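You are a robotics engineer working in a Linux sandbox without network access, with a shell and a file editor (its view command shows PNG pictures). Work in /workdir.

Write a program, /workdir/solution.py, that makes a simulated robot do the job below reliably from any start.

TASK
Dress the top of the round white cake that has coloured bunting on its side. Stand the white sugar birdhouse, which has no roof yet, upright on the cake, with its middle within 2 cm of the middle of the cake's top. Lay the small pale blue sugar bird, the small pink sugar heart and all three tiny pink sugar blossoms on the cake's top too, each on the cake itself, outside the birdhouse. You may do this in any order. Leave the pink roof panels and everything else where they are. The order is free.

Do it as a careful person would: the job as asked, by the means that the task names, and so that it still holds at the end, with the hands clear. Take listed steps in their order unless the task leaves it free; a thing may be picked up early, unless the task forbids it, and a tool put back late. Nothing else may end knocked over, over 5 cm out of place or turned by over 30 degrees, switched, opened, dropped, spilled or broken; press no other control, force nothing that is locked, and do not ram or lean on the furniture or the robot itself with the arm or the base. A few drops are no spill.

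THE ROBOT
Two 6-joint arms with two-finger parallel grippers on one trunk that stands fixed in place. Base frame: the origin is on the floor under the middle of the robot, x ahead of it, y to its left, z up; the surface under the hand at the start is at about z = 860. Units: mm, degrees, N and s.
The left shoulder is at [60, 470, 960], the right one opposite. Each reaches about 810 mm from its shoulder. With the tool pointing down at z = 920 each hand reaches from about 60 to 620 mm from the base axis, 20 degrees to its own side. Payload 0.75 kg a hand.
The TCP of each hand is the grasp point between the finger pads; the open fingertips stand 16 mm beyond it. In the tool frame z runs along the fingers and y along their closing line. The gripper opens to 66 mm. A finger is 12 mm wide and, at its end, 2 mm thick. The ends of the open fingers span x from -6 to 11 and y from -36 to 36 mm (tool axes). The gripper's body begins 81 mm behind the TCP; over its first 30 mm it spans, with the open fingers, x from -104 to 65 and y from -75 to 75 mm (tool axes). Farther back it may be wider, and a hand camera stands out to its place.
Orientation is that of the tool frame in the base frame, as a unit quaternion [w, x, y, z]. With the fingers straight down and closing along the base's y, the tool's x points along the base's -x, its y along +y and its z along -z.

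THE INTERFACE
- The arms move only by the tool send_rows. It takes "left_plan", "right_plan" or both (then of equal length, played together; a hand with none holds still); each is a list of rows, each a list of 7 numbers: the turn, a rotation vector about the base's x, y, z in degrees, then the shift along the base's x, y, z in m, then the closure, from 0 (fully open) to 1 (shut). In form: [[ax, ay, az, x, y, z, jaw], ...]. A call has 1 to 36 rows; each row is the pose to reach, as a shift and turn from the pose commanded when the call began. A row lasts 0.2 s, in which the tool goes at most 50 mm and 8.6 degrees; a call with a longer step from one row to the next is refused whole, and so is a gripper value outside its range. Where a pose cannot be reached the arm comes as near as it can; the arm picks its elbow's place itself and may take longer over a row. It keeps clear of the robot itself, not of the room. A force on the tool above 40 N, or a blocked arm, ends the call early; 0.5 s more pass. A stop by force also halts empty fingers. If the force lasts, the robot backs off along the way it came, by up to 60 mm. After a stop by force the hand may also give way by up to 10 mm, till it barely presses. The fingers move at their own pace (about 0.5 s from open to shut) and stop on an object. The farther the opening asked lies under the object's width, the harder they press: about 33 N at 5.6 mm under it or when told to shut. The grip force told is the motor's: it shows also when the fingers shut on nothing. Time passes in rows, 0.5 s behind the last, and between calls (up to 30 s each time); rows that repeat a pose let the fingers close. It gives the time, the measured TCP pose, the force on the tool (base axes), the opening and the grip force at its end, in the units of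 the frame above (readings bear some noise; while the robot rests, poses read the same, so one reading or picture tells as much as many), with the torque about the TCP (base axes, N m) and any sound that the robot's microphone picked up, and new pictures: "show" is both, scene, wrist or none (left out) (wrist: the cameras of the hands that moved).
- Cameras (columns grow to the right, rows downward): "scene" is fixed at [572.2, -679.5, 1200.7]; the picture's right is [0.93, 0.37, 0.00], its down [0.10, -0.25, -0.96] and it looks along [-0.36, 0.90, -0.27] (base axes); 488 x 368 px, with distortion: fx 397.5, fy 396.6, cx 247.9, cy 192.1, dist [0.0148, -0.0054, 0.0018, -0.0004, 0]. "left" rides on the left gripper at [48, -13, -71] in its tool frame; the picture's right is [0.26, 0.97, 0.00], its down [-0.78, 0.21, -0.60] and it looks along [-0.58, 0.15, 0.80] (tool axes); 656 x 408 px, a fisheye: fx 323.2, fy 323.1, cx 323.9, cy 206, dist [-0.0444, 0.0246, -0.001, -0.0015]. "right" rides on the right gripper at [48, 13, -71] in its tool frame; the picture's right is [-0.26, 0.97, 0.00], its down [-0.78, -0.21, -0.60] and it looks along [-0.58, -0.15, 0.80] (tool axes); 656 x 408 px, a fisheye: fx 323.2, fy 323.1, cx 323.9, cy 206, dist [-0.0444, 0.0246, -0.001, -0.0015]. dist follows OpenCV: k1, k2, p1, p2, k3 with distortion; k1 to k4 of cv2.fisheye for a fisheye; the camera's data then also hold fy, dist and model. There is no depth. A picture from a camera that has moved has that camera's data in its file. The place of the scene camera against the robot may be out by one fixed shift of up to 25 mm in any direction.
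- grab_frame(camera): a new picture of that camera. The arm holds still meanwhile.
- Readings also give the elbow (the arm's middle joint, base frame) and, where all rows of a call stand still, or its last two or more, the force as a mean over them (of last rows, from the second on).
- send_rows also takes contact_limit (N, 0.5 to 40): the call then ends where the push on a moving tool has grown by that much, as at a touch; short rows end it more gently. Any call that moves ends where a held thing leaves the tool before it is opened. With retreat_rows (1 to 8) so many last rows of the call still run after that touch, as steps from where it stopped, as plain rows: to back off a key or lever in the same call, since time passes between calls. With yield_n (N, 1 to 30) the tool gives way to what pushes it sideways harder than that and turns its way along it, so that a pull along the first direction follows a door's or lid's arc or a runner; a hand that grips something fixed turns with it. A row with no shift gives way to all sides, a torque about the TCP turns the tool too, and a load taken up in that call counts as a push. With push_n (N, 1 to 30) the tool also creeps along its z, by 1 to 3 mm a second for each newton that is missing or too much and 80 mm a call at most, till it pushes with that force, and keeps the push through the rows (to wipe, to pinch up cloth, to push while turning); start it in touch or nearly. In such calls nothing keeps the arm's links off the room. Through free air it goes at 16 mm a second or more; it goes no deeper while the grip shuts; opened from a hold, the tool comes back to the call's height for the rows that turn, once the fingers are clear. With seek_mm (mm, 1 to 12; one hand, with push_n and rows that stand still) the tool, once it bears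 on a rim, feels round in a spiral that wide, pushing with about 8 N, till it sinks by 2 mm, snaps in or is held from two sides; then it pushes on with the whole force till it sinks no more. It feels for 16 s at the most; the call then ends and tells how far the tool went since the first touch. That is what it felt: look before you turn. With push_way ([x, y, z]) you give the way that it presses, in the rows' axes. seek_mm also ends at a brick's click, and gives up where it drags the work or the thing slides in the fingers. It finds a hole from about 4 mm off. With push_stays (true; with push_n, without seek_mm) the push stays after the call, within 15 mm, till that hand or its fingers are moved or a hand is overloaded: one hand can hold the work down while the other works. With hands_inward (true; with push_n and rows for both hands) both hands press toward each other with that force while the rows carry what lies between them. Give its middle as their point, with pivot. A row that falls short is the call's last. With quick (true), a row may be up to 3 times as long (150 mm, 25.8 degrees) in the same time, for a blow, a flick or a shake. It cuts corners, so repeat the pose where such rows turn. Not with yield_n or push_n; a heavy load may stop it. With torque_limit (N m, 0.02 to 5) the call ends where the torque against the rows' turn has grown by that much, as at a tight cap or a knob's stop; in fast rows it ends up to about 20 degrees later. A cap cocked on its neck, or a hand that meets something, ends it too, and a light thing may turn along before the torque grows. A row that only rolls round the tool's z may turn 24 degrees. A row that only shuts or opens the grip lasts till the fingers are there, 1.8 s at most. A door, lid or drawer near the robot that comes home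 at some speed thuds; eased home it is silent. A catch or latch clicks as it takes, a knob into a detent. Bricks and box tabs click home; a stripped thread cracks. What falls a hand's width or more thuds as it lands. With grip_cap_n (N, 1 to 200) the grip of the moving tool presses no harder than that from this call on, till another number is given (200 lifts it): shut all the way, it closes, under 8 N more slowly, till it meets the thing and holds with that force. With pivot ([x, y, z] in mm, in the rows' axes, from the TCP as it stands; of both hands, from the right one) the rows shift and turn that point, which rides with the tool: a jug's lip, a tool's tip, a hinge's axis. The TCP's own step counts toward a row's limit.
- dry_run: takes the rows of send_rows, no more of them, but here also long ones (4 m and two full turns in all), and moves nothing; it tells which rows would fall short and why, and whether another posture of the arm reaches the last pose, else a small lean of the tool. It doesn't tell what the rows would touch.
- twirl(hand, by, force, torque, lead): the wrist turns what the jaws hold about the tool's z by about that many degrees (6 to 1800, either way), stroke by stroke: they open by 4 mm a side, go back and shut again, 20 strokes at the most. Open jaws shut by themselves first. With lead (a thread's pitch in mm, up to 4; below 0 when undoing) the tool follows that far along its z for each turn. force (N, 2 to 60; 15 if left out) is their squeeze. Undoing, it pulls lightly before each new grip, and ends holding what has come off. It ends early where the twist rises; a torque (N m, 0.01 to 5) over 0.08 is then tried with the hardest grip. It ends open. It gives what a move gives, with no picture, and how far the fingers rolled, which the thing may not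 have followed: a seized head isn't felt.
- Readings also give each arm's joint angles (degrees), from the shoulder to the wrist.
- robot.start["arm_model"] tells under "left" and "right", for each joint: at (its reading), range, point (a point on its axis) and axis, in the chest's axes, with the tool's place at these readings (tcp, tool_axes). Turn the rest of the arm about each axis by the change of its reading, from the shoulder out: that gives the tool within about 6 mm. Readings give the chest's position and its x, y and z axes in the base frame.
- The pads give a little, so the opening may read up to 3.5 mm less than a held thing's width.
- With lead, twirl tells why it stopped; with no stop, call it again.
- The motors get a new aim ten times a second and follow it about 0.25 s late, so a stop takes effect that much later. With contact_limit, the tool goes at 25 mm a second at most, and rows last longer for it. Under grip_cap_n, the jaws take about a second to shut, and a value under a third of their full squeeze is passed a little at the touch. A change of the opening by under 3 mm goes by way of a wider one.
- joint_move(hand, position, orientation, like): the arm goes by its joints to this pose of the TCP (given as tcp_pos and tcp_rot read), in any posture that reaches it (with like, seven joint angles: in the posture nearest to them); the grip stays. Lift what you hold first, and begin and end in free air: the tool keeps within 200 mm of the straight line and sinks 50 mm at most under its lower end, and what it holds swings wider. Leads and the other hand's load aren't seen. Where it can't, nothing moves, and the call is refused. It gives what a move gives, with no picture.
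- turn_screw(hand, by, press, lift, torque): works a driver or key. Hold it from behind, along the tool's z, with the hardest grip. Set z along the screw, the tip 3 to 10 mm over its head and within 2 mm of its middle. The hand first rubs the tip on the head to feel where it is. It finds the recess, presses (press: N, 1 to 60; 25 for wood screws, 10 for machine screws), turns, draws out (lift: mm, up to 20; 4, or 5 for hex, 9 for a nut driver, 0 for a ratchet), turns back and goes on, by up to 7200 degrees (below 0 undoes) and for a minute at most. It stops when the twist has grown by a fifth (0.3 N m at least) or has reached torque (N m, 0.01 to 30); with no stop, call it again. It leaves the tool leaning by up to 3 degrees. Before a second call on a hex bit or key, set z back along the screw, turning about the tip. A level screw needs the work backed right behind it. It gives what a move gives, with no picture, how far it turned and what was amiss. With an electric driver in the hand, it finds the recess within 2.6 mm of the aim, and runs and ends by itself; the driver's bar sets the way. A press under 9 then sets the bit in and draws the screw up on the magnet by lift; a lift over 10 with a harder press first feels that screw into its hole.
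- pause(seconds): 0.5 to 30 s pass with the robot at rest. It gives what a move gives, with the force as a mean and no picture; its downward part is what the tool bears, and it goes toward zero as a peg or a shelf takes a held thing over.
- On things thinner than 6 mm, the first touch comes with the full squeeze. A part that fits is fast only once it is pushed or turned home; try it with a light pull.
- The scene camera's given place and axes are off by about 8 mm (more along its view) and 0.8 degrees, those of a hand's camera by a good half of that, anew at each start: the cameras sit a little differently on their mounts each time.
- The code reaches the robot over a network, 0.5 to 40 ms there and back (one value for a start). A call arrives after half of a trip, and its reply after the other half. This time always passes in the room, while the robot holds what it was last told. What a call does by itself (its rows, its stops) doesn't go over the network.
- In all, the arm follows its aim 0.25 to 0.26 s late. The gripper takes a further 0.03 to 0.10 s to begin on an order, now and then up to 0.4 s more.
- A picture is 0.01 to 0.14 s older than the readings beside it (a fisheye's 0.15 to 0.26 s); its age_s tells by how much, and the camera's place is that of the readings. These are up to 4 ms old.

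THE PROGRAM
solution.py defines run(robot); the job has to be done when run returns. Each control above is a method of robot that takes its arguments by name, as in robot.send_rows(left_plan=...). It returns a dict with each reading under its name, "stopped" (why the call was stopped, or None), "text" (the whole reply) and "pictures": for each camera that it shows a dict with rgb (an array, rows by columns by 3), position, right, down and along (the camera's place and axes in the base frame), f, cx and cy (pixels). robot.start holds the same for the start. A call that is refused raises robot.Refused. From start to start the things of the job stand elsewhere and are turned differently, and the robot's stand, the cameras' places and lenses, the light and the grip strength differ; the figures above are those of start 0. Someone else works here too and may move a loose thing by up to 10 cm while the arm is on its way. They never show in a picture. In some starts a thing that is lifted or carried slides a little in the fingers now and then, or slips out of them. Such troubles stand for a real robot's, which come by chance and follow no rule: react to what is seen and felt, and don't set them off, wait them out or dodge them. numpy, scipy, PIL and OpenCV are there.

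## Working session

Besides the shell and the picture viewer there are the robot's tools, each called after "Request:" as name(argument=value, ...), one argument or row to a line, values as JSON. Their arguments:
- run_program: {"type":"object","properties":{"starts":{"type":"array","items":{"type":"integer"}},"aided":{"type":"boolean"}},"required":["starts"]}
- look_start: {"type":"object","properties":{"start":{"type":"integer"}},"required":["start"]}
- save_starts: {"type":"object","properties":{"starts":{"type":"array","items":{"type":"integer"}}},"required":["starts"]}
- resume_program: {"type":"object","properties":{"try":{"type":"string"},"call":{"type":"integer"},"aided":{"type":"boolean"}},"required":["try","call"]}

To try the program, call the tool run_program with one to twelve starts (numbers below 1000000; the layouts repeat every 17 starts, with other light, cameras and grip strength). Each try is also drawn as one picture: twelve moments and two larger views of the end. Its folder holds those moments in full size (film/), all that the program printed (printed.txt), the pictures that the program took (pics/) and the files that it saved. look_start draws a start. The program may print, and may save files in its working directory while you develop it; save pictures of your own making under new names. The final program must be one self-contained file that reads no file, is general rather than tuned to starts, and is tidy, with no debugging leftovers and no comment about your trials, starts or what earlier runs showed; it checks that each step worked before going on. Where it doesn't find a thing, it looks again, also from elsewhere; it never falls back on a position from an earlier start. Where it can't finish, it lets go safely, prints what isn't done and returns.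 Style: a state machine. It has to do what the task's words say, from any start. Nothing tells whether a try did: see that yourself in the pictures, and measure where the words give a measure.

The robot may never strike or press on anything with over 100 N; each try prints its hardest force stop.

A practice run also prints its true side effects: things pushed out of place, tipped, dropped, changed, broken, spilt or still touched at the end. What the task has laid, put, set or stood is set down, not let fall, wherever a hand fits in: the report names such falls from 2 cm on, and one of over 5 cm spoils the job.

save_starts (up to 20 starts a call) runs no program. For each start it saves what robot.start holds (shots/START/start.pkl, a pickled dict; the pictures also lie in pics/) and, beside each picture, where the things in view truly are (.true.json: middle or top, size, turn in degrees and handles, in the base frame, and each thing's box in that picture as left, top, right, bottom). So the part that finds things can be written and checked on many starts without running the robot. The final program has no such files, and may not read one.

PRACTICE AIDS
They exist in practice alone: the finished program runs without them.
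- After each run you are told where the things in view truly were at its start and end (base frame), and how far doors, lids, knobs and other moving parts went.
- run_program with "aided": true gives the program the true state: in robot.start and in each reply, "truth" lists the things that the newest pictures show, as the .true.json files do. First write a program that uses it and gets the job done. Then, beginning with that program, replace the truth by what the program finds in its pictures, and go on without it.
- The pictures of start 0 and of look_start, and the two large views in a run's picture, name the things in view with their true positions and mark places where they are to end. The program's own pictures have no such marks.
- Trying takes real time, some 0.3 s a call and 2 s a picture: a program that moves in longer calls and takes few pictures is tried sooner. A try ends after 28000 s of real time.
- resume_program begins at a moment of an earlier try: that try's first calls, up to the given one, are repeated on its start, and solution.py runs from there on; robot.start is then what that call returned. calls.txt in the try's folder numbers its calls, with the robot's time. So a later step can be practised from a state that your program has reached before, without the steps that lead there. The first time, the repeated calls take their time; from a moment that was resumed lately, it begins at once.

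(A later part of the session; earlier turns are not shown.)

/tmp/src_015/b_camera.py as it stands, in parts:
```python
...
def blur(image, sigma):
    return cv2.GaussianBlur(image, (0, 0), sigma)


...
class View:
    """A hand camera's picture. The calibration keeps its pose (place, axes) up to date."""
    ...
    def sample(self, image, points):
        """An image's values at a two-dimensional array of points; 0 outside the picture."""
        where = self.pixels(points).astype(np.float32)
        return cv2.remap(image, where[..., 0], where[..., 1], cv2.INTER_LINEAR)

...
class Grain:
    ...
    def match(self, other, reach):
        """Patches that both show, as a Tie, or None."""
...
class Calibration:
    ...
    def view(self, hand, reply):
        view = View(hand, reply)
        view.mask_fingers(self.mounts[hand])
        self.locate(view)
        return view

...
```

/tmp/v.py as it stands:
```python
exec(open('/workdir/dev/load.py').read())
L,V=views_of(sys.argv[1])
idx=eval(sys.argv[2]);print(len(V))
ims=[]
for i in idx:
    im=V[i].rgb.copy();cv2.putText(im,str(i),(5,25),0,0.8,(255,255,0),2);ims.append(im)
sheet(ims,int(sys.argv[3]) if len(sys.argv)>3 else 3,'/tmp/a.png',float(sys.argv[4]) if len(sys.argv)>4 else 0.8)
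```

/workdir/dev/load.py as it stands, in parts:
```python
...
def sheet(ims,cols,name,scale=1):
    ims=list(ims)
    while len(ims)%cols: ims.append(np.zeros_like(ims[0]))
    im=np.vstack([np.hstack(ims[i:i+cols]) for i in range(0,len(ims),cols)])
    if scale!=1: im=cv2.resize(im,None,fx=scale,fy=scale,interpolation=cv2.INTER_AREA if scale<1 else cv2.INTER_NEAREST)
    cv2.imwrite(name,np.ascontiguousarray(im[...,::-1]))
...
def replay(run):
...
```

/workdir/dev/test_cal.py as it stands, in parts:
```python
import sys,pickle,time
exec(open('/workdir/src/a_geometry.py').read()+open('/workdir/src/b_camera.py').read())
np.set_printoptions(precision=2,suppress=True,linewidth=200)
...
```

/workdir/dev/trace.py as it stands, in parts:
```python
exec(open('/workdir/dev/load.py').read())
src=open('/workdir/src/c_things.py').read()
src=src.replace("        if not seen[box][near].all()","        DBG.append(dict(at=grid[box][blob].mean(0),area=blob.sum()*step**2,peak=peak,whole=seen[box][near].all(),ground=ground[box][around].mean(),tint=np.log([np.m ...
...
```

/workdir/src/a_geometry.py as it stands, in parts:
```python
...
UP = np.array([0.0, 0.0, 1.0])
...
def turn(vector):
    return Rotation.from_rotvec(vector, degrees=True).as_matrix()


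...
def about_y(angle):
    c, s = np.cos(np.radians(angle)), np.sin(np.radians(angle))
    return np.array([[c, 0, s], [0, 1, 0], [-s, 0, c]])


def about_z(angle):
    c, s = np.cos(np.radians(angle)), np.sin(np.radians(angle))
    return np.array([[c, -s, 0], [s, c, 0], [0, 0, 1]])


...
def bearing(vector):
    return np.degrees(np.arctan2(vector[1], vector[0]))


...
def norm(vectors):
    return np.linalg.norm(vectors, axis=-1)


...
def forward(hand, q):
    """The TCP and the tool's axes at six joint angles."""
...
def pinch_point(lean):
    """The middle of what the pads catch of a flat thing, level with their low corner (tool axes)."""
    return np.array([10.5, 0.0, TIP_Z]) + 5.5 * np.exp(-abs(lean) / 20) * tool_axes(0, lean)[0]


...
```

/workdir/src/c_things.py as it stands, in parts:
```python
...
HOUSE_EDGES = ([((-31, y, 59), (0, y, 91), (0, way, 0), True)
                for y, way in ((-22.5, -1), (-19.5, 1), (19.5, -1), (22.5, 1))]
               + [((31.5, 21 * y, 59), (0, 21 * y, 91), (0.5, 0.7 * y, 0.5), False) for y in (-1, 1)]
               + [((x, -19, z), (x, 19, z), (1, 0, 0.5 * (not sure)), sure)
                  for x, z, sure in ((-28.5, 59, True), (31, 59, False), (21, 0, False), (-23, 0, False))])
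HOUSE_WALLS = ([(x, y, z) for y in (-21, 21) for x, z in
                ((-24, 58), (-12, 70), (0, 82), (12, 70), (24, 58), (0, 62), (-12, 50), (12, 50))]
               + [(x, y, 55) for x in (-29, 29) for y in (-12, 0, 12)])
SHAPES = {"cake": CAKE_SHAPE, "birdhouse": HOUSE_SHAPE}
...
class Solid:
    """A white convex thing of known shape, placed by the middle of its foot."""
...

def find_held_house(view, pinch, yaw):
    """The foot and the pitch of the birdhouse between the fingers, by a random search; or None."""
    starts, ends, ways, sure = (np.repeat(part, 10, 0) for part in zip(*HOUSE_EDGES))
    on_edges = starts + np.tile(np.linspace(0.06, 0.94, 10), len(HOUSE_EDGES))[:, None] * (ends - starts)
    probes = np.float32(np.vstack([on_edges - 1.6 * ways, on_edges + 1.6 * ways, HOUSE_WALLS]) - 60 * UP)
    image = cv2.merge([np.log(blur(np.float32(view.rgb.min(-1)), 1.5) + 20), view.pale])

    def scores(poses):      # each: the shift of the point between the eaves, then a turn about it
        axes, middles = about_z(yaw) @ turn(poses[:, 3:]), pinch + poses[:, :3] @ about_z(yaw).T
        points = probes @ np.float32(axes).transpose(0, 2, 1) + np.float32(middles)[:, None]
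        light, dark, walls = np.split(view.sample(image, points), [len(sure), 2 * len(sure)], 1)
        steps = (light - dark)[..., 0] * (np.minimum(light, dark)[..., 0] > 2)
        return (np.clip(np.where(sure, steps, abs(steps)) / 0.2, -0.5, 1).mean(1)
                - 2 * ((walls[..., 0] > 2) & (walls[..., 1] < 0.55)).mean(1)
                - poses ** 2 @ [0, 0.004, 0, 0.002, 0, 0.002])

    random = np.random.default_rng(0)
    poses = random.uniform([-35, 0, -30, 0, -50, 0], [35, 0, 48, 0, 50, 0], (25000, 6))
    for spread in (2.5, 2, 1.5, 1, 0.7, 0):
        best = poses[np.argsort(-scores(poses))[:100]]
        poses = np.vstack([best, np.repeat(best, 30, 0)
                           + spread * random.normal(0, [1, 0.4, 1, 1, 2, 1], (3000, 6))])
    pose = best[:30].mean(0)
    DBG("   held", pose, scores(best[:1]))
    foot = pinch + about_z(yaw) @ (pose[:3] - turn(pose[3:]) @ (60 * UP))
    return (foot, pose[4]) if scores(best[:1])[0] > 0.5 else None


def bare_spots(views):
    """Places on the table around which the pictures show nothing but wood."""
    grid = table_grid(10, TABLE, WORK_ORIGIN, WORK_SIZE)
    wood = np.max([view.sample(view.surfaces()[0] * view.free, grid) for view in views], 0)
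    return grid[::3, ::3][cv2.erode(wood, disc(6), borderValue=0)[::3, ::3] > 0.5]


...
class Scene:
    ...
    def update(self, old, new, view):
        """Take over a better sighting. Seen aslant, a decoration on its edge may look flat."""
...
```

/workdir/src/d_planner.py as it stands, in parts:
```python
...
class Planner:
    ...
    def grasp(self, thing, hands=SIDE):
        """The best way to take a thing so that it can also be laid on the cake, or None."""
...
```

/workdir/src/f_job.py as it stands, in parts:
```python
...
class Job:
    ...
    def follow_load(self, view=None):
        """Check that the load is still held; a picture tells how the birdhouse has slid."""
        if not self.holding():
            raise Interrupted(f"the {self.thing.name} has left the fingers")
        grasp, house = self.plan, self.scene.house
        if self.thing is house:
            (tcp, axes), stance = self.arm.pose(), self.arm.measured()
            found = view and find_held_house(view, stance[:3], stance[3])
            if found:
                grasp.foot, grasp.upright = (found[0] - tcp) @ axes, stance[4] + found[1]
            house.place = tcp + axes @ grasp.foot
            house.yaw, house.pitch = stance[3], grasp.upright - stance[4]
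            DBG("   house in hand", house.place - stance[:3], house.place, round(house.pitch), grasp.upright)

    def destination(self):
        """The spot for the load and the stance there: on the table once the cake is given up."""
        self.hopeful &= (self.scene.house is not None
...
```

```bash
cd /workdir && python - <<'E'
def sub(f,a,b,n=1):
    s=open(f).read(); assert s.count(a)==1,(f,a,s.count(a)); open(f,'w').write(s.replace(a,b))
A,C,D,E_,F=['src/'+n for n in ('a_geometry.py','c_things.py','d_planner.py','e_arm.py','f_job.py')]
sub(C,"((31.5, 21 * y, 59), (0, 21 * y, 91)","((34, 21 * y, 61), (0, 21 * y, 91)")
sub(C,"(31, 59, False)","(31.5, 59, False)")
sub(C,"[(x, y, 55) for x in (-29, 29) for y in (-12, 0, 12)]","[(x, y, 55) for x in (-29, 29) for y in (-15, -9, -3, 3, 9, 15)]")
s=open(C).read()
a=s.index("def find_held_house");b=s.index("def bare_spots")
s=s[:a]+'''def find_held_house(view, pinch, house):
    """The birdhouse's foot and pitch between the fingers, by a random search along its edges."""
    starts, ends, ways, sure = (np.repeat(part, 10, 0) for part in zip(*HOUSE_EDGES))
    edges = starts + np.tile(np.linspace(0.06, 0.94, 10), len(HOUSE_EDGES))[:, None] * (ends - starts)
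    pivot, level_axes = 60 * UP, about_z(house.yaw)
    probes = np.float32(np.vstack([edges - 1.6 * ways, edges + 1.6 * ways, HOUSE_WALLS]) - pivot)
    image = cv2.merge([np.log(blur(np.float32(view.rgb.min(-1)), 1.5) + 20), view.pale])
    expected = np.r_[(house.place - pinch) @ level_axes + about_y(house.pitch) @ pivot, 0, house.pitch, 0]

    def scores(poses):      # each pose: the pivot's shift from the pinch point, and a turn about it
        axes, pivots = level_axes @ turn(poses[:, 3:]), pinch + poses[:, :3] @ level_axes.T
        points = probes @ np.float32(axes).transpose(0, 2, 1) + np.float32(pivots)[:, None]
        light, dark, walls = np.split(view.sample(image, points), [len(sure), 2 * len(sure)], 1)
        steps = (light - dark)[..., 0] * (np.minimum(light, dark)[..., 0] > 2)
        return (np.clip(np.where(sure, steps, abs(steps)) / 0.2, -0.5, 1).mean(1)
                - 2 * ((walls[..., 0] > 2) & (walls[..., 1] < 0.55)).mean(1)
                - poses ** 2 @ [0, 0.004, 0, 0.002, 0, 0.002]
                + 0.2 * np.exp(-(poses - expected) ** 2 @ [0.02, 0, 0.02, 0, 0.03, 0]))

    random = np.random.default_rng(0)
    poses = np.vstack([random.uniform([-35, 0, -30, 0, -50, 0], [35, 0, 48, 0, 50, 0], (25000, 6)),
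                       random.normal(expected, 1.5, (100, 6))])
    for spread in (2.5, 2, 1.5, 1, 0.7, 0):
        best = poses[np.argsort(-scores(poses))[:100]]
        poses = np.vstack([best, np.repeat(best, 30, 0)
                           + spread * random.normal(0, [1, 0.4, 1, 1, 2, 1], (3000, 6))])
    pose = best[:30].mean(0) if scores(best[:1])[0] > 0.5 else expected
    DBG("   held", pose - expected, scores(best[:1]))
    return pinch + level_axes @ (pose[:3] - turn(pose[3:]) @ pivot), pose[4]


'''+s[b:]
open(C,'w').write(s)
sub(F,'''            found = view and find_held_house(view, stance[:3], stance[3])
            if found:
                grasp.foot, grasp.upright = (found[0] - tcp) @ axes, stance[4] + found[1]
            house.place = tcp + axes @ grasp.foot
            house.yaw, house.pitch = stance[3], grasp.upright - stance[4]
''','''            house.place = tcp + axes @ grasp.foot
            house.yaw, house.pitch = stance[3], grasp.upright - stance[4]
            if view:
                house.place, house.pitch = find_held_house(view, stance[:3], house)
                grasp.foot, grasp.upright = (house.place - tcp) @ axes, stance[4] + house.pitch
''')
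E
./build.sh dev
cat > /tmp/h11.py <<'E'
exec(open('/workdir/dev/load.py').read())
DBG=lambda *a:S.append(a[-1][0])
for run,j,vd,tcp,A in sum((pickle.load(open(f'/tmp/held{k}.pkl','rb')) for k in sys.argv[1].split(',')),[]):
    v=View.__new__(View);v.__dict__.update(vd);S=[]
    lean=np.degrees(np.arccos(-A[2,2]));yaw=bearing(A[:,1])-90
    p=tcp+A@pinch_point(lean);t=time.time()
    r=find_held_house(v,p,Solid('birdhouse',p-22*UP,yaw))
    print(run[1:3]+'_'+run[9:],j,round(lean),((r[0]-p)@about_z(yaw)).round().astype(int),round(r[1]),'%.2f'%S[0],end=' | ')
E
export OMP_NUM_THREADS=1;(python /tmp/h11.py "" >/tmp/o1.txt & python /tmp/h11.py 2,3 >/tmp/o2.txt; wait); cat /tmp/o1.txt; echo; cat /tmp/o2.txt
```

```text
1680 lines
09_1 35 26 [  2   0 -68] -1 0.80 | 09_10 14 21 [  0   0 -22] 0 0.38 | 09_10 68 15 [  0   1 -69] -1 0.91 | 09_11 32 14 [ -2   1 -67] 0 0.82 | 09_12 38 15 [  0   1 -65] -1 0.79 | 09_13 31 15 [  0   0 -71] -1 0.89 | 09_15 44 15 [  0   2 -64] -1 0.79 | 09_16 32 15 [ -1   1 -64] 0 0.76 | 09_3 35 31 [  1   1 -74] -1 0.80 | 09_4 35 15 [  0   0 -66] 0 0.84 | 09_7 31 15 [ -3   1 -69] -1 0.82 | 09_8 35 14 [ -1   1 -67] 0 0.84 | 09_9 32 27 [  3  -1 -70] -2 0.78 | 12_10 54 8 [  0   0 -22] 0 1.00 | 12_13 28 8 [ -1  -1 -22] 0 0.96 | 12_14 49 8 [  0   0 -21] 0 0.99 | 12_15 35 15 [  0  -2 -20] -1 0.93 | 12_17 32 15 [  2   0 -21] -1 0.94 | 12_18 32 21 [ 10   0 -59] -16 0.91 | 12_2 35 14 [ -3   2 -61] 0 0.86 | 12_23 36 15 [  1  -1 -19] -1 0.87 | 12_25 42 14 [  0  -1 -22] 0 1.00 | 12_3 32 25 [  1  -2 -20] 0 0.76 | 12_5 61 7 [  1  -1 -20] -1 0.97 | 12_7 34 8 [  3  -3 -44] -4 0.78 | 15_10 38 21 [  1   0 -21] -1 0.82 | 15_14 41 21 [ -2   1 -25] -1 0.86 | 15_18 32 31 [ 18  -1 -40] -25 0.78 | 
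16_18 32 21 [  0  -1 -23] -2 0.84 | 16_18 33 19 [  0  -1 -23] -2 0.94 | 16_7 34 8 [  1   1 -20] 0 0.89 | 16_7 35 10 [  2  -1 -21] -1 1.04 | 16_25 36 8 [  1  -1 -21] -1 0.86 | 16_25 37 8 [  1  -1 -21] -1 1.06 | 16_5 32 8 [  0  -1 -21] 0 0.98 | 16_5 33 8 [  1   0 -20] -1 1.05 | 16_2 64 15 [ -2   3 -52] -2 0.80 | 16_2 65 20 [  1   0 -53] -4 0.85 | 16_3 35 25 [  0  -1 -21] -1 0.82 | 16_3 36 17 [ -1   1 -21] 2 0.88 | 16_3 37 23 [  0  -1 -21] -2 0.75 | 16_3 38 17 [  0  -3 -21] -1 1.04 | 16_9 43 26 [ -1  -1 -21] -1 0.78 | 16_9 44 25 [  0  -1 -21] -2 0.83 | 16_15 38 15 [  0  -1 -21] -1 0.77 | 16_15 39 14 [  1   1 -22] 0 0.91 | 16_13 28 8 [  0   1 -21] 0 0.90 | 16_13 29 9 [  1   0 -19] -1 1.02 | 16_24 28 8 [  1   0 -21] -2 0.83 | 16_24 29 7 [  0   0 -21] -1 0.98 | 16_27 40 15 [  1   0 -21] -2 0.93 | 16_27 41 11 [  0   0 -21] -1 1.04 | 16_35 32 21 [ -1  -2 -20] -1 0.77 | 16_35 33 15 [  3  -2 -23] -1 0.90 | 
```

```bash
cd /workdir && sed -n 126,150p runs/016_start2/log.txt | cut -c1-200; echo; sed -n 186,235p runs/016_start13/log.txt | cut -c1-250; for s in 7 3; do grep -B14 -A8 'missed the' runs/016_start$s/log.txt | cut -c1-200; done
```

```text
   [pic 25 call 90 t 250.1]
   house fit [138.17 -68.51   0.  ] 0 101 0.86
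align blossom [ 253. -234.  977.   50.    8.]
   [pic 26 call 93 t 257.4]
   house fit [139.64 -66.43   0.  ] -1 66 0.82
   moved [-0.56  0.11  0.  ] [ 261.12 -220.61  860.     50.      8.  ] Grasp  gap 60.0
take blossom [ 262. -221.  882.   50.    8.]
   lower 14 [0.04 0.36 1.31] 7.6
   lower 9 [0.1  0.3  0.61] 7.5
   lower 5 [-1.18  0.54  0.34] 7.7
   touch 3 2.1 [-1.06  0.79  0.34] 8.0 261.6
   touch 2 0.6 [-1.01  0.92  0.34] 13.0 262.5
   touch 2 0.6 [-1.01  0.92  0.34] 10.0 263.4
   close 0.2 7.2 [-0.78  0.61  0.36] 6.9 266.5
   close 0.2 7.0 [-0.77  0.6   0.35] 10.5 267.5
   width 0.2 10.1 [-0.77  0.6   0.56]
take: the fingers missed the blossom
recover blossom [ 261. -221.  860.   50.    8.]
   [pic 27 call 105 t 274.6]
   house fit [136.49 -69.58   0.  ] 0 101 0.84
choose blossom [ 257. -226. 1027.   50.    8.]
   pieces [('blossom', [435.0, -232.0, 860.0], 1), ('bird', [312.0, 27.0, 960.0], 1), ('heart', [358.0, 42.0, 960.0], 1), ('blossom', [400.0, -2.0, 960.0], 1)] house [484.27 -69.27 860.  ] cake [347.7
approach blossom [ 257. -226. 1027.   50.    8.]
   [pic 28 call 106 t 279.7]
   house fit [136.49 -69.58   0.  ] 0 0 0.0

approach blossom [ 251.  -18. 1068.    9.    8.]
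   [pic 32 call 131 t 326.9]
   house fit [ -1.28  -1.33 100.  ] 58 24 0.67
align blossom [ 417. -195. 1068.   90.   21.]
   [pic 33 call 134 t 341.6]
   house fit [ -1.28  -1.33 100.  ] 58 0 0.0
   moved [-1.4   1.03  0.  ] [ 415.72 -116.56  860.     80.     21.  ] Grasp  gap 15.9
take blossom [ 417. -118.  882.   80.   21.]
   lower 14 [ 0.53  0.18 -0.09] 6.2
   lower 9 [ 0.01  0.39 -0.01] 6.7
   lower 5 [-0.22  1.46 -0.16] 6.0
   touch 3 0.0 [ 0.08  1.16 -0.16] 10.2 345.7
   touch 2 -0.0 [ 0.15  1.22 -0.16] 9.9 346.6
   close 9.4 16.2 [ 0.32  1.78 -0.07] 5.7 350.9
   close 9.4 16.2 [ 0.32  1.78 -0.07] 6.1 351.8
   width 9.4 10.1 [0.32 1.78 0.06]
carry blossom [ 416. -117.  875.   80.   21.]
carry: stopped in row 35 (right hand): the held thing left the tool; the commanded pose is now the measured one
recover blossom [ 307.  -33. 1055.   -5.   21.]
   [pic 34 call 147 t 366.4]
   house fit [ -0.4   -0.05 100.  ] 59 25 0.65
choose blossom [ 283.  -42. 1118.   -5.   21.]
   pieces [('bird', [296.0, 19.0, 960.0], 1), ('heart', [389.0, -16.0, 960.0], 1), ('blossom', [362.0, -48.0, 960.0], 1), ('blossom', [312.0, -43.0, 960.0], 1), ('blossom', [313.0, -29.0, 960.0], 1)] house [340.26  -4.03 960.  ] cake [341.55  -2.7  8
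search blossom [ 283.  -42. 1118.   -5.   21.]
   [pic 35 call 148 t 372.2]
   house fit [ -2.78  -2.77 100.  ] 56 12 0.5
choose blossom [ 295.  -82. 1068.   59.    8.]
   pieces [('bird', [296.0, 18.0, 960.0], 1), ('heart', [389.0, -17.0, 960.0], 1), ('blossom', [362.0, -49.0, 960.0], 1), ('blossom', [313.0, -45.0, 960.0], 1), ('blossom', [313.0, -31.0, 960.0], 1)] house [339.98  -4.63 960.  ] cake [341.26  -3.3  8
search blossom [ 295.  -82. 1068.   59.    8.]
   [pic 36 call 149 t 377.3]
   house fit [  1.56  -0.36 100.  ] 58 50 0.79
choose blossom [ 253.  -18. 1068.    9.    8.]
   pieces [('bird', [296.0, 19.0, 960.0], 1), ('heart', [389.0, -16.0, 960.0], 1), ('blossom', [362.0, -47.0, 960.0], 1), ('blossom', [313.0, -43.0, 960.0], 1), ('blossom', [313.0, -29.0, 960.0], 1)] house [342.64  -2.27 960.  ] cake [341.07  -1.91 8
search blossom [ 253.  -18. 1068.    9.    8.]
   [pic 37 call 151 t 390.0]
   house fit [ -0.33  -1.12 100.  ] 57 51 0.79
choose blossom [ 253.   10. 1068.   -9.    8.]
   pieces [('bird', [294.0, 19.0, 960.0], 1), ('heart', [388.0, -15.0, 960.0], 1), ('blossom', [360.0, -47.0, 960.0], 1), ('blossom', [311.0, -43.0, 960.0], 1), ('blossom', [311.0, -28.0, 960.0], 1)] house [339.66  -2.56 960.  ] cake [339.99  -1.44 8
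search blossom [ 253.   10. 1068.   -9.    8.]
   [pic 38 call 153 t 402.2]
   house fit [ -0.62  -1.16 100.  ] 55 33 0.73
choose blossom [ 240.  -80. 1068.   60.    0.]
   pieces [('bird', [296.0, 17.0, 960.0], 1), ('heart', [389.0, -16.0, 960.0], 1), ('blossom', [361.0, -48.0, 960.0], 1), ('blossom', [313.0, -45.0, 960.0], 1), ('blossom', [313.0, -30.0, 960.0], 1)] house [340.36  -3.56 960.  ] cake [340.98  -2.4  8
search blossom [ 240.  -80. 1068.   60.    0.]
   [pic 39 call 154 t 407.1]
   house fit [ -2.44   0.42 100.  ] 56 50 0.81
choose blossom [ 371.  -90. 1068.  109.    8.]
   pieces [('bird', [298.0, 16.0, 960.0], 1), ('heart', [391.0, -17.0, 960.0], 1), ('blossom', [364.0, -49.0, 960.0], 1), ('blossom', [316.0, -46.0, 960.0], 1), ('blossom', [316.0, -31.0, 960.0], 1)] house [340.54  -2.93 960.  ] cake [342.98  -3.35 8
search blossom [ 371.  -90. 1068.  109.    8.]
   [pic 40 call 156 t 417.2]
   house fit [ 120.96 -156.14    0.  ] -4 0 0.0
align blossom [453. 252. 977. -30.  15.]
   [pic 19 call 67 t 192.0]
   house fit [ 120.96 -156.14    0.  ] -4 0 0.0
   moved [-0.23 -0.83  0.  ] [478.85 236.45 860.   -30.    15.  ] Grasp  gap 60.0
take blossom [479. 237. 882. -30.  15.]
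   lower 14 [ 0.52 -1.12  1.26] 6.2
   lower 9 [-0.58 -0.49  0.08] 7.0
   lower 5 [-0.59 -0.79  0.2 ] 6.9
   touch 3 -0.4 [-0.71 -0.34  0.2 ] 6.8 196.3
   touch 2 -0.5 [-0.59 -0.37  0.2 ] 9.5 197.2
   close 2.2 4.9 [1.09 2.56 1.69] 8.9 200.8
   close 2.2 5.0 [1.09 2.44 1.79] 4.1 201.7
   width 2.2 10.6 [1.09 2.44 1.11]
take: the fingers missed the blossom
recover blossom [479. 236. 859. -30.  15.]
   [pic 20 call 78 t 209.7]
   house fit [ 114.93 -150.92    0.  ] -3 18 0.43
choose blossom [ 467.  243. 1027.  -30.   15.]
   pieces [('blossom', [483.0, 239.0, 860.0], 1), ('blossom', [433.0, -110.0, 860.0], 1), ('blossom', [240.0, -73.0, 860.0], 1), ('bird', [290.0, 8.0, 960.0], 1), ('heart', [317.0, 39.0, 960.0], 1)] h
approach blossom [ 467.  243. 1027.  -30.   15.]
   [pic 21 call 79 t 214.2]
   house fit [ 120.96 -156.14    0.  ] -4 0 0.0
   house fit [  33.14 -133.15    0.  ] -1 52 0.81
align blossom [ 457. -191.  977.   70.   15.]
   [pic 23 call 91 t 242.3]
   house fit [  31.91 -132.59    0.  ] 0 32 0.73
   moved [-0.64 -0.4   0.  ] [ 467.73 -163.15  860.     70.     15.  ] Grasp  gap 18.5
take blossom [ 468. -163.  882.   70.   15.]
   lower 14 [-0.26  1.06 -1.12] 6.4
   lower 9 [-0.24  1.15  0.18] 5.6
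   lower 5 [-1.54  0.22  0.48] 6.2
   touch 3 1.0 [-0.55  0.43  0.48] 12.1 246.7
   touch 2 1.0 [-0.59  0.53  0.48] 6.8 247.6
   close 0.0 2.2 [0.17 0.15 0.6 ] 4.7 250.7
   close 0.0 1.9 [0.15 0.15 0.6 ] 7.3 251.7
   width 0.0 10.4 [0.15 0.15 1.13]
take: the fingers missed the blossom
recover blossom [ 468. -163.  861.   70.   15.]
   [pic 24 call 102 t 259.3]
   house fit [  33.04 -133.2     0.  ] 0 77 0.87
choose blossom [ 463. -176. 1027.   70.   15.]
   pieces [('blossom', [392.0, -231.0, 860.0], 1), ('bird', [307.0, 73.0, 960.0], 1), ('heart', [398.0, 50.0, 960.0], 1), ('blossom', [377.0, 15.0, 960.0], 1), ('blossom', [463.0, -181.0, 860.0], 1)] 
approach blossom [ 463. -176. 1027.   70.   15.]
   [pic 25 call 103 t 265.0]
   house fit [  31.62 -133.24    0.  ] 0 57 0.83
```

```bash
cd /workdir && python /tmp/v.py 016_start2 "[26,27,28,-1]" 2 1; cp /tmp/a.png /tmp/b.png; ls runs/016_start2/film; cat runs/016_start2/printed.txt; sed -n 94,106p runs/016_start2/calls.txt | cut -c1-200
```

```text
97
00_0s.png
01_29s.png
02_90s.png
03_116s.png
04_148s.png
05_218s.png
06_275s.png
07_385s.png
08_487s.png
09_611s.png
10_853s.png
11_904s.png
Not done, or not seen done: blossom
94 259.0 s send_rows
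95 259.8 s send_rows
96 260.5 s send_rows
97 261.6 s send_rows
98 262.5 s send_rows
99 263.4 s send_rows
100 266.5 s send_rows
101 267.5 s send_rows
102 268.8 s send_rows
103 271.9 s send_rows
104 272.6 s joint_move
105 274.6 s send_rows
106 279.7 s send_rows
```

View /tmp/b.png

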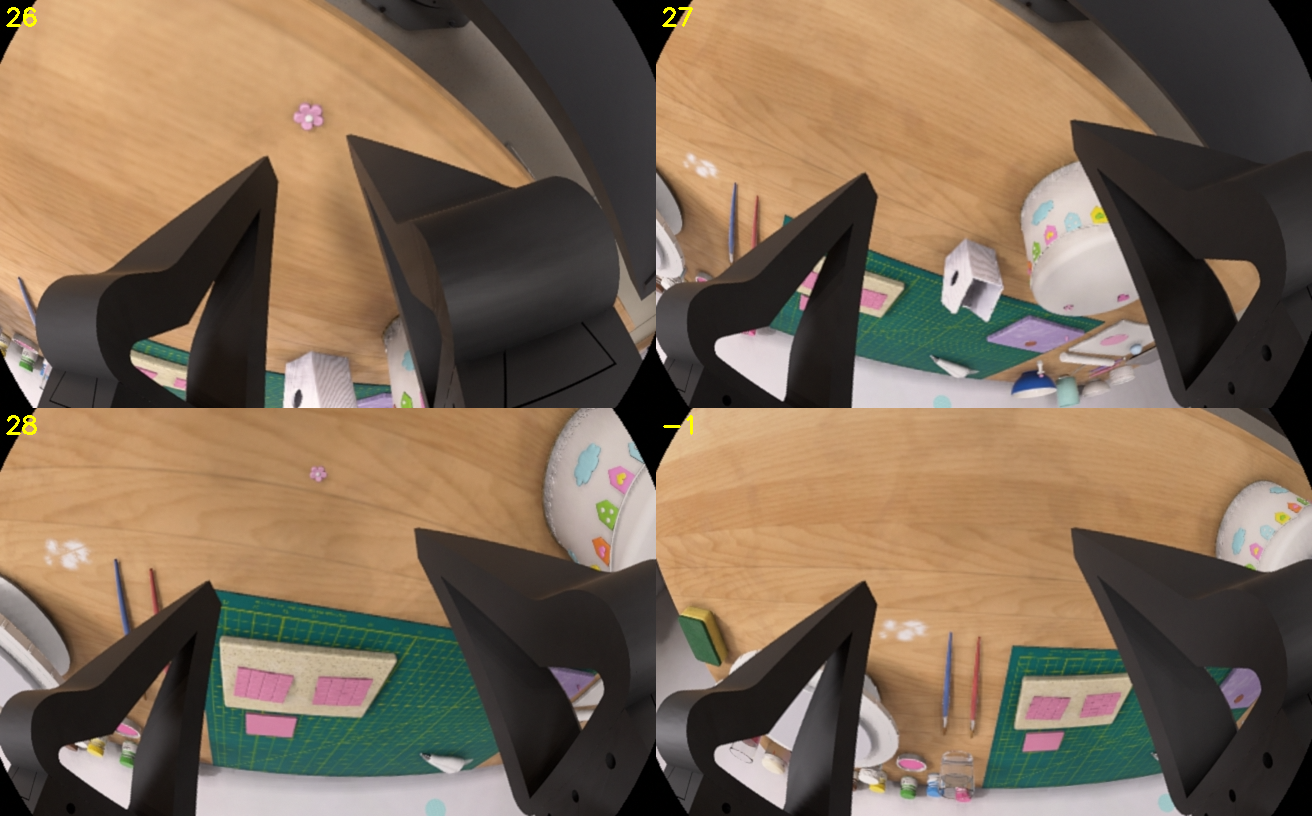

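View /workdir/runs/016_start2/film.png

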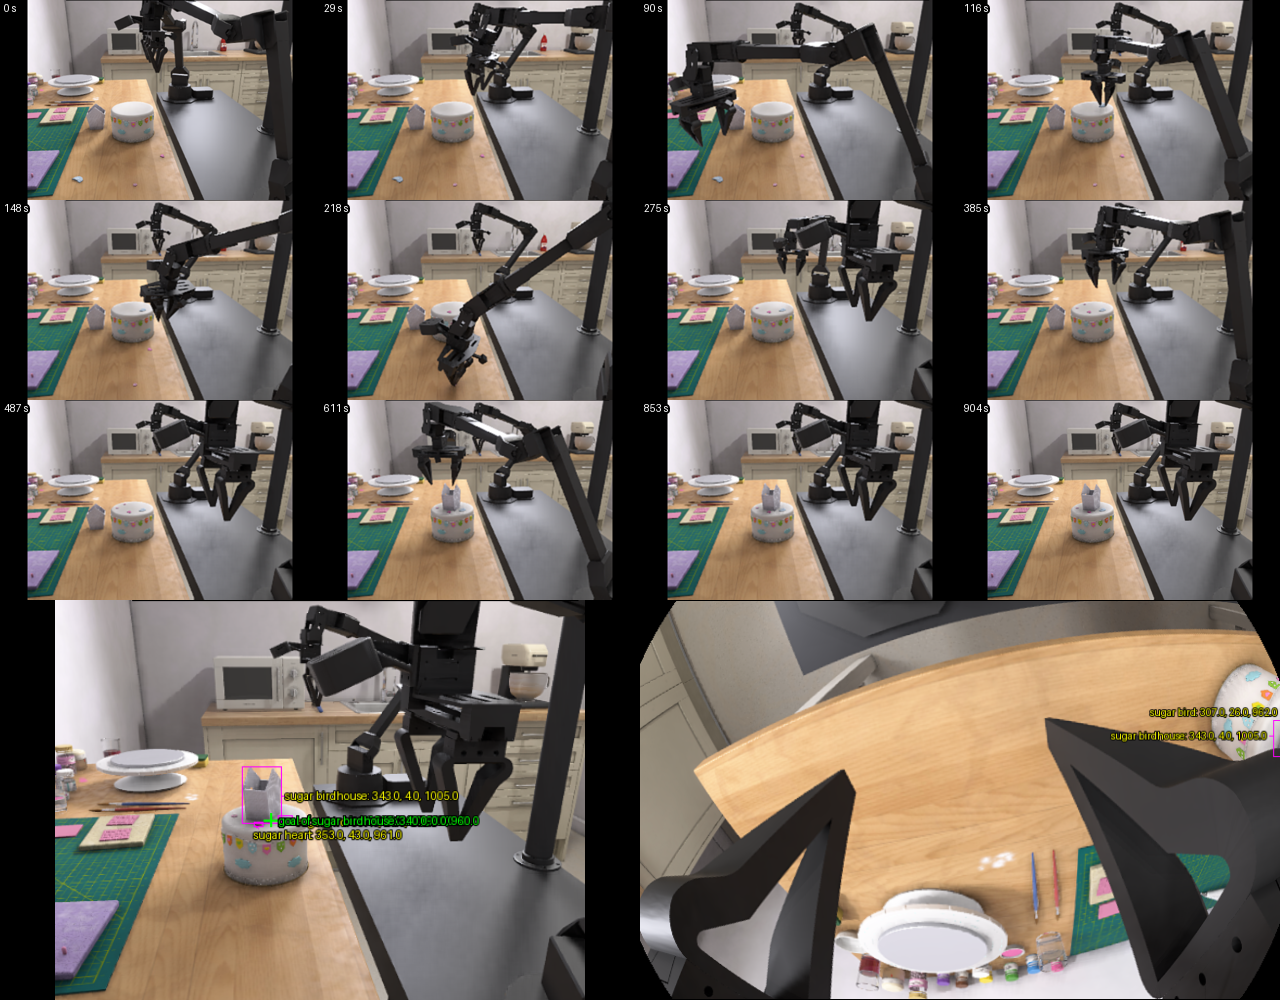

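```bash
cd /workdir && cat > /tmp/b1.py <<'E'
exec(open('/workdir/dev/load.py').read())
ims=[]
for run in sys.argv[1:]:
    L,V,C=replay(run)
    for j,v in enumerate(V):
        if 8.5<v.opening<10.5:
            tcp,A=forward(v.hand,v.joints+C.offsets[v.hand])
            lean=np.degrees(np.arccos(-A[2,2]));yaw=bearing(A[:,1])-90
            p=tcp+A@pinch_point(lean)
            g=np.array([[p+3.5*UP+about_z(yaw)@[a,b,0] for b in np.arange(12,-12,-.125)] for a in np.arange(12,-12,-.125)],np.float32)
            im=v.sample(v.rgb,g)
            cv2.drawMarker(im,(96,96),(0,255,0),cv2.MARKER_CROSS,14,1)
            cv2.putText(im,'%s%s l%d'%(run[9:],v.hand[0],lean+.5),(2,15),0,.55,(255,255,0),2);ims.append(im)
sheet(ims,8,'/tmp/a.png',0.9)
E
python /tmp/b1.py 016_start{18,7,25,5,2,3,9,15,13,24,27,35}
```

```text
(no output)
```

View /tmp/a.png

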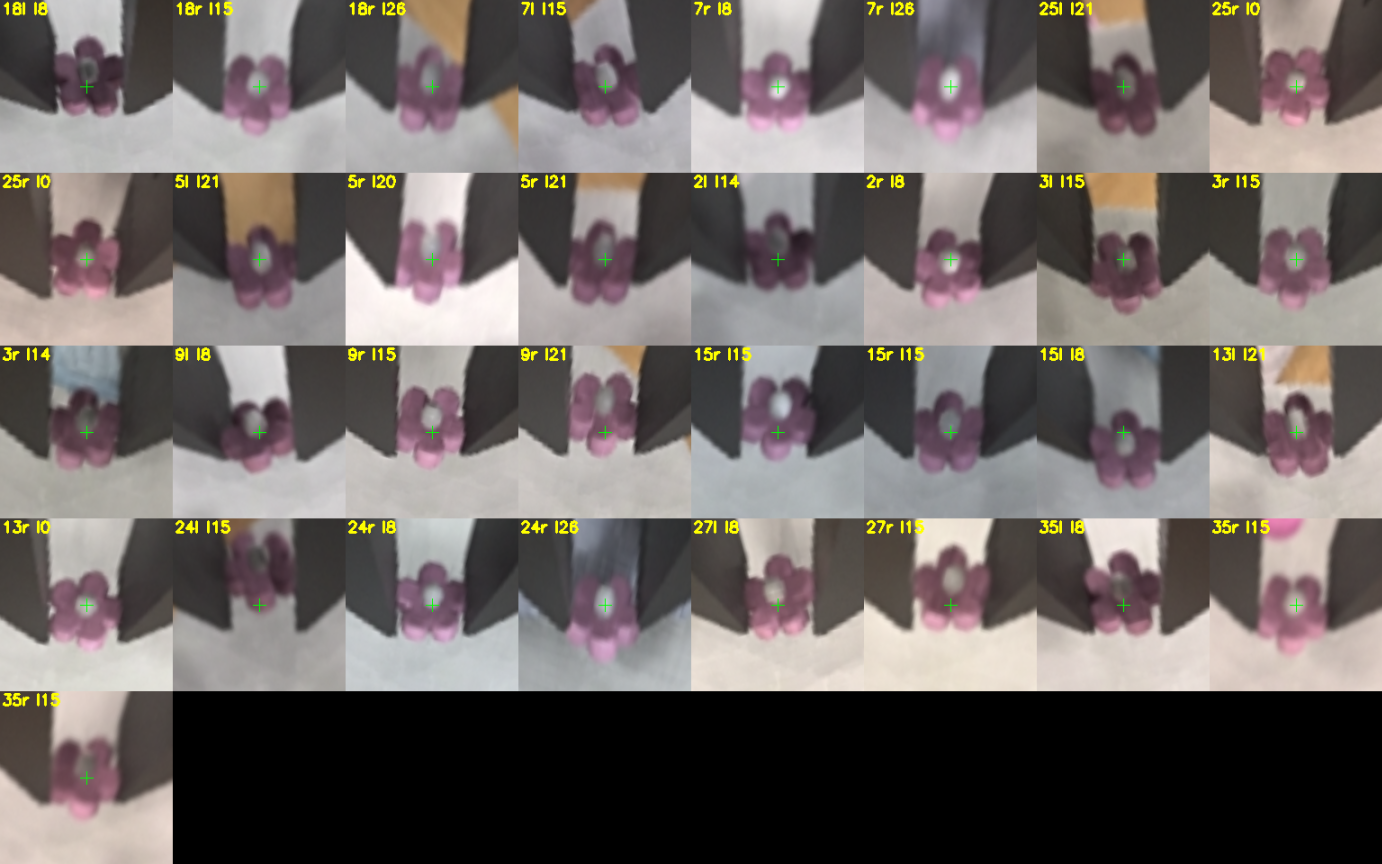

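```bash
cd /workdir && python - <<'E'
import re,numpy as np,json,glob
T="""18|235,-180,166;296,-180,-172;409,167,37|317,9,168;393,52,-156;314,91,42
7|243,-71,-93;480,241,-19|366,-43,-104;318,-42,-119
25|329,150,31|291,-10,-141;316,-43,167
5|372,-265,-46;364,-200,-43|368,48,-11;320,-41,-48;368,-36,157
2|428,-231,-125;255,-219,166;345,295,173|
3|386,-229,106;462,-161,-64;457,284,14|294,42,155;317,8,25;372,15,-4
9|402,-278,-72;505,139,-20|441,-16,-49;340,3,-48
15|339,-292,-123;400,-252,-149;477,128,-152|308,38,-83;379,-24,-69;363,46,-132
13|471,-271,-32;428,307,-81|313,-41,-52
24|243,-71,-93;480,241,-19|367,-41,-105;318,-42,-119;393,-5,-23
27|281,-134,-126;413,-279,-19;401,311,-22|374,-16,-89;317,-43,-65;367,41,-22
35|235,-180,166;296,-180,-172;409,167,37|312,13,-97;316,94,42"""
f=lambda s:np.array([[float(x) for x in p.split(',')] for p in s.split(';') if p]).reshape(-1,3)
def near(A,p):
    if not len(A): return np.nan
    d=np.linalg.norm(A[:,:2]-p,axis=1);return A[d.argmin(),2] if d.min()<14 else np.nan
for l in T.splitlines():
    s,a,b=l.split('|');a,b=f(a),f(b);g=None
    for ln in open(f'runs/016_start{s}/log.txt'):
        m=re.match(r'take (\w+) \[(.*)\]',ln)
        if m: g=np.array(m[2].split(),float) if m[1]=='blossom' else None
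        if g is None: continue
        m=re.match(r'\s+width (\S+)',ln)
        if m: print('\n',s,'lean',g[4],'before %4.0f'%((near(a,g[:2])-g[3]+180)%360-180),'width',m[1],end=' ')
        m=re.match(r'\s+lay \[.*\] \[(.*)\]',ln)
        if m: p=np.array(m[1].split(),float);print('after %4.0f'%((near(b,p[:2])-p[3]+180)%360-180),end='')
for o in json.load(open(glob.glob('shots/2/pics/*scene.true.json')[0]))['things']:
    if o['name'].startswith(('sugar b','sugar h')): print(o)
E
```

```text
 18 lean 8.0 before  127 width 9.8 after  142
 18 lean 15.0 before  106 width 9.0 after  108
 18 lean 26.0 before  148 width 9.3 after  144
 7 lean 15.0 before   11 width 2.2 
 7 lean 15.0 before  nan width 9.3 after  nan
 7 lean 8.0 before -133 width 9.5 after -144
 7 lean 26.0 before  nan width 9.3 after -179
 25 lean 21.0 before   81 width 9.6 after  nan
 25 lean 0.0 before  nan width 9.3 after  107
 25 lean 0.0 before  nan width 9.3 after  139
 5 lean 21.0 before  nan width 9.7 after -143
 5 lean 21.0 before -113 width 9.1 after -108
 5 lean 21.0 before  -76 width 9.5 after  -71
 2 lean 15.0 before -157 width 9.4 after  nan
 2 lean 8.0 before  116 width 0.2 
 2 lean 8.0 before -155 width 9.4 after  nan
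 3 lean 15.0 before   34 width 9.4 after   36
 3 lean 15.0 before -134 width 0.0 
 3 lean 15.0 before  nan width 9.8 after  -35
 3 lean 15.0 before   66 width 9.6 after   75
 9 lean 8.0 before   20 width 9.2 after   32
 9 lean 15.0 before  nan width 9.3 after  nan
 9 lean 21.0 before -102 width 9.0 after -109
 15 lean 15.0 before -119 width 9.5 after -109
 15 lean 15.0 before -153 width 9.5 after -143
 15 lean 8.0 before  nan width 9.5 after  -72
 13 lean 21.0 before  -61 width 9.6 after  nan
 13 lean 0.0 before  -92 width 9.6 after  -92
 13 lean 21.0 before  nan width 9.4 
 24 lean 15.0 before   11 width 9.5 after   37
 24 lean 8.0 before -133 width 9.6 after -145
 24 lean 26.0 before  nan width 9.4 after -179
 27 lean 8.0 before    8 width 9.4 after   -2
 27 lean 15.0 before -146 width 9.0 
 27 lean 15.0 before -129 width 9.9 after -145
 35 lean 8.0 before  127 width 9.4 after  142
 35 lean 15.0 before  106 width 9.4 after  nan
 35 lean 15.0 before  168 width 9.4 after -177{'name': 'sugar bird', 'centre': [492.0, 254.0, 862.0], 'size': [29.0, 26.0, 3.0], 'yaw': 4.0, 'tilt': 0, 'foot_top_z': [860.0, 863.0], 'box': [81, 324, 102, 337]}
{'name': 'sugar blossom', 'centre': [428.0, -231.0, 862.0], 'size': [11.0, 10.0, 4.0], 'yaw': -125.0, 'tilt': 0, 'foot_top_z': [860.0, 864.0]}
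{'name': 'sugar blossom', 'centre': [255.0, -219.0, 862.0], 'size': [11.0, 10.0, 4.0], 'yaw': 166.0, 'tilt': 0, 'foot_top_z': [860.0, 864.0]}
{'name': 'sugar blossom', 'centre': [345.0, 295.0, 862.0], 'size': [11.0, 10.0, 4.0], 'yaw': 173.0, 'tilt': 0, 'foot_top_z': [860.0, 864.0], 'box': [194, 337, 202, 343]}
{'name': 'sugar heart', 'centre': [258.0, 172.0, 861.0], 'size': [16.0, 14.0, 3.0], 'yaw': 99.0, 'tilt': 0, 'foot_top_z': [860.0, 863.0], 'box': [244, 284, 252, 290]}
{'name': 'sugar birdhouse', 'centre': [477.0, -70.0, 905.0], 'size': [68.0, 46.0, 89.0], 'yaw': 0.0, 'tilt': 0, 'foot_top_z': [860.0, 949.0], 'box': [108, 190, 143, 239]}
```

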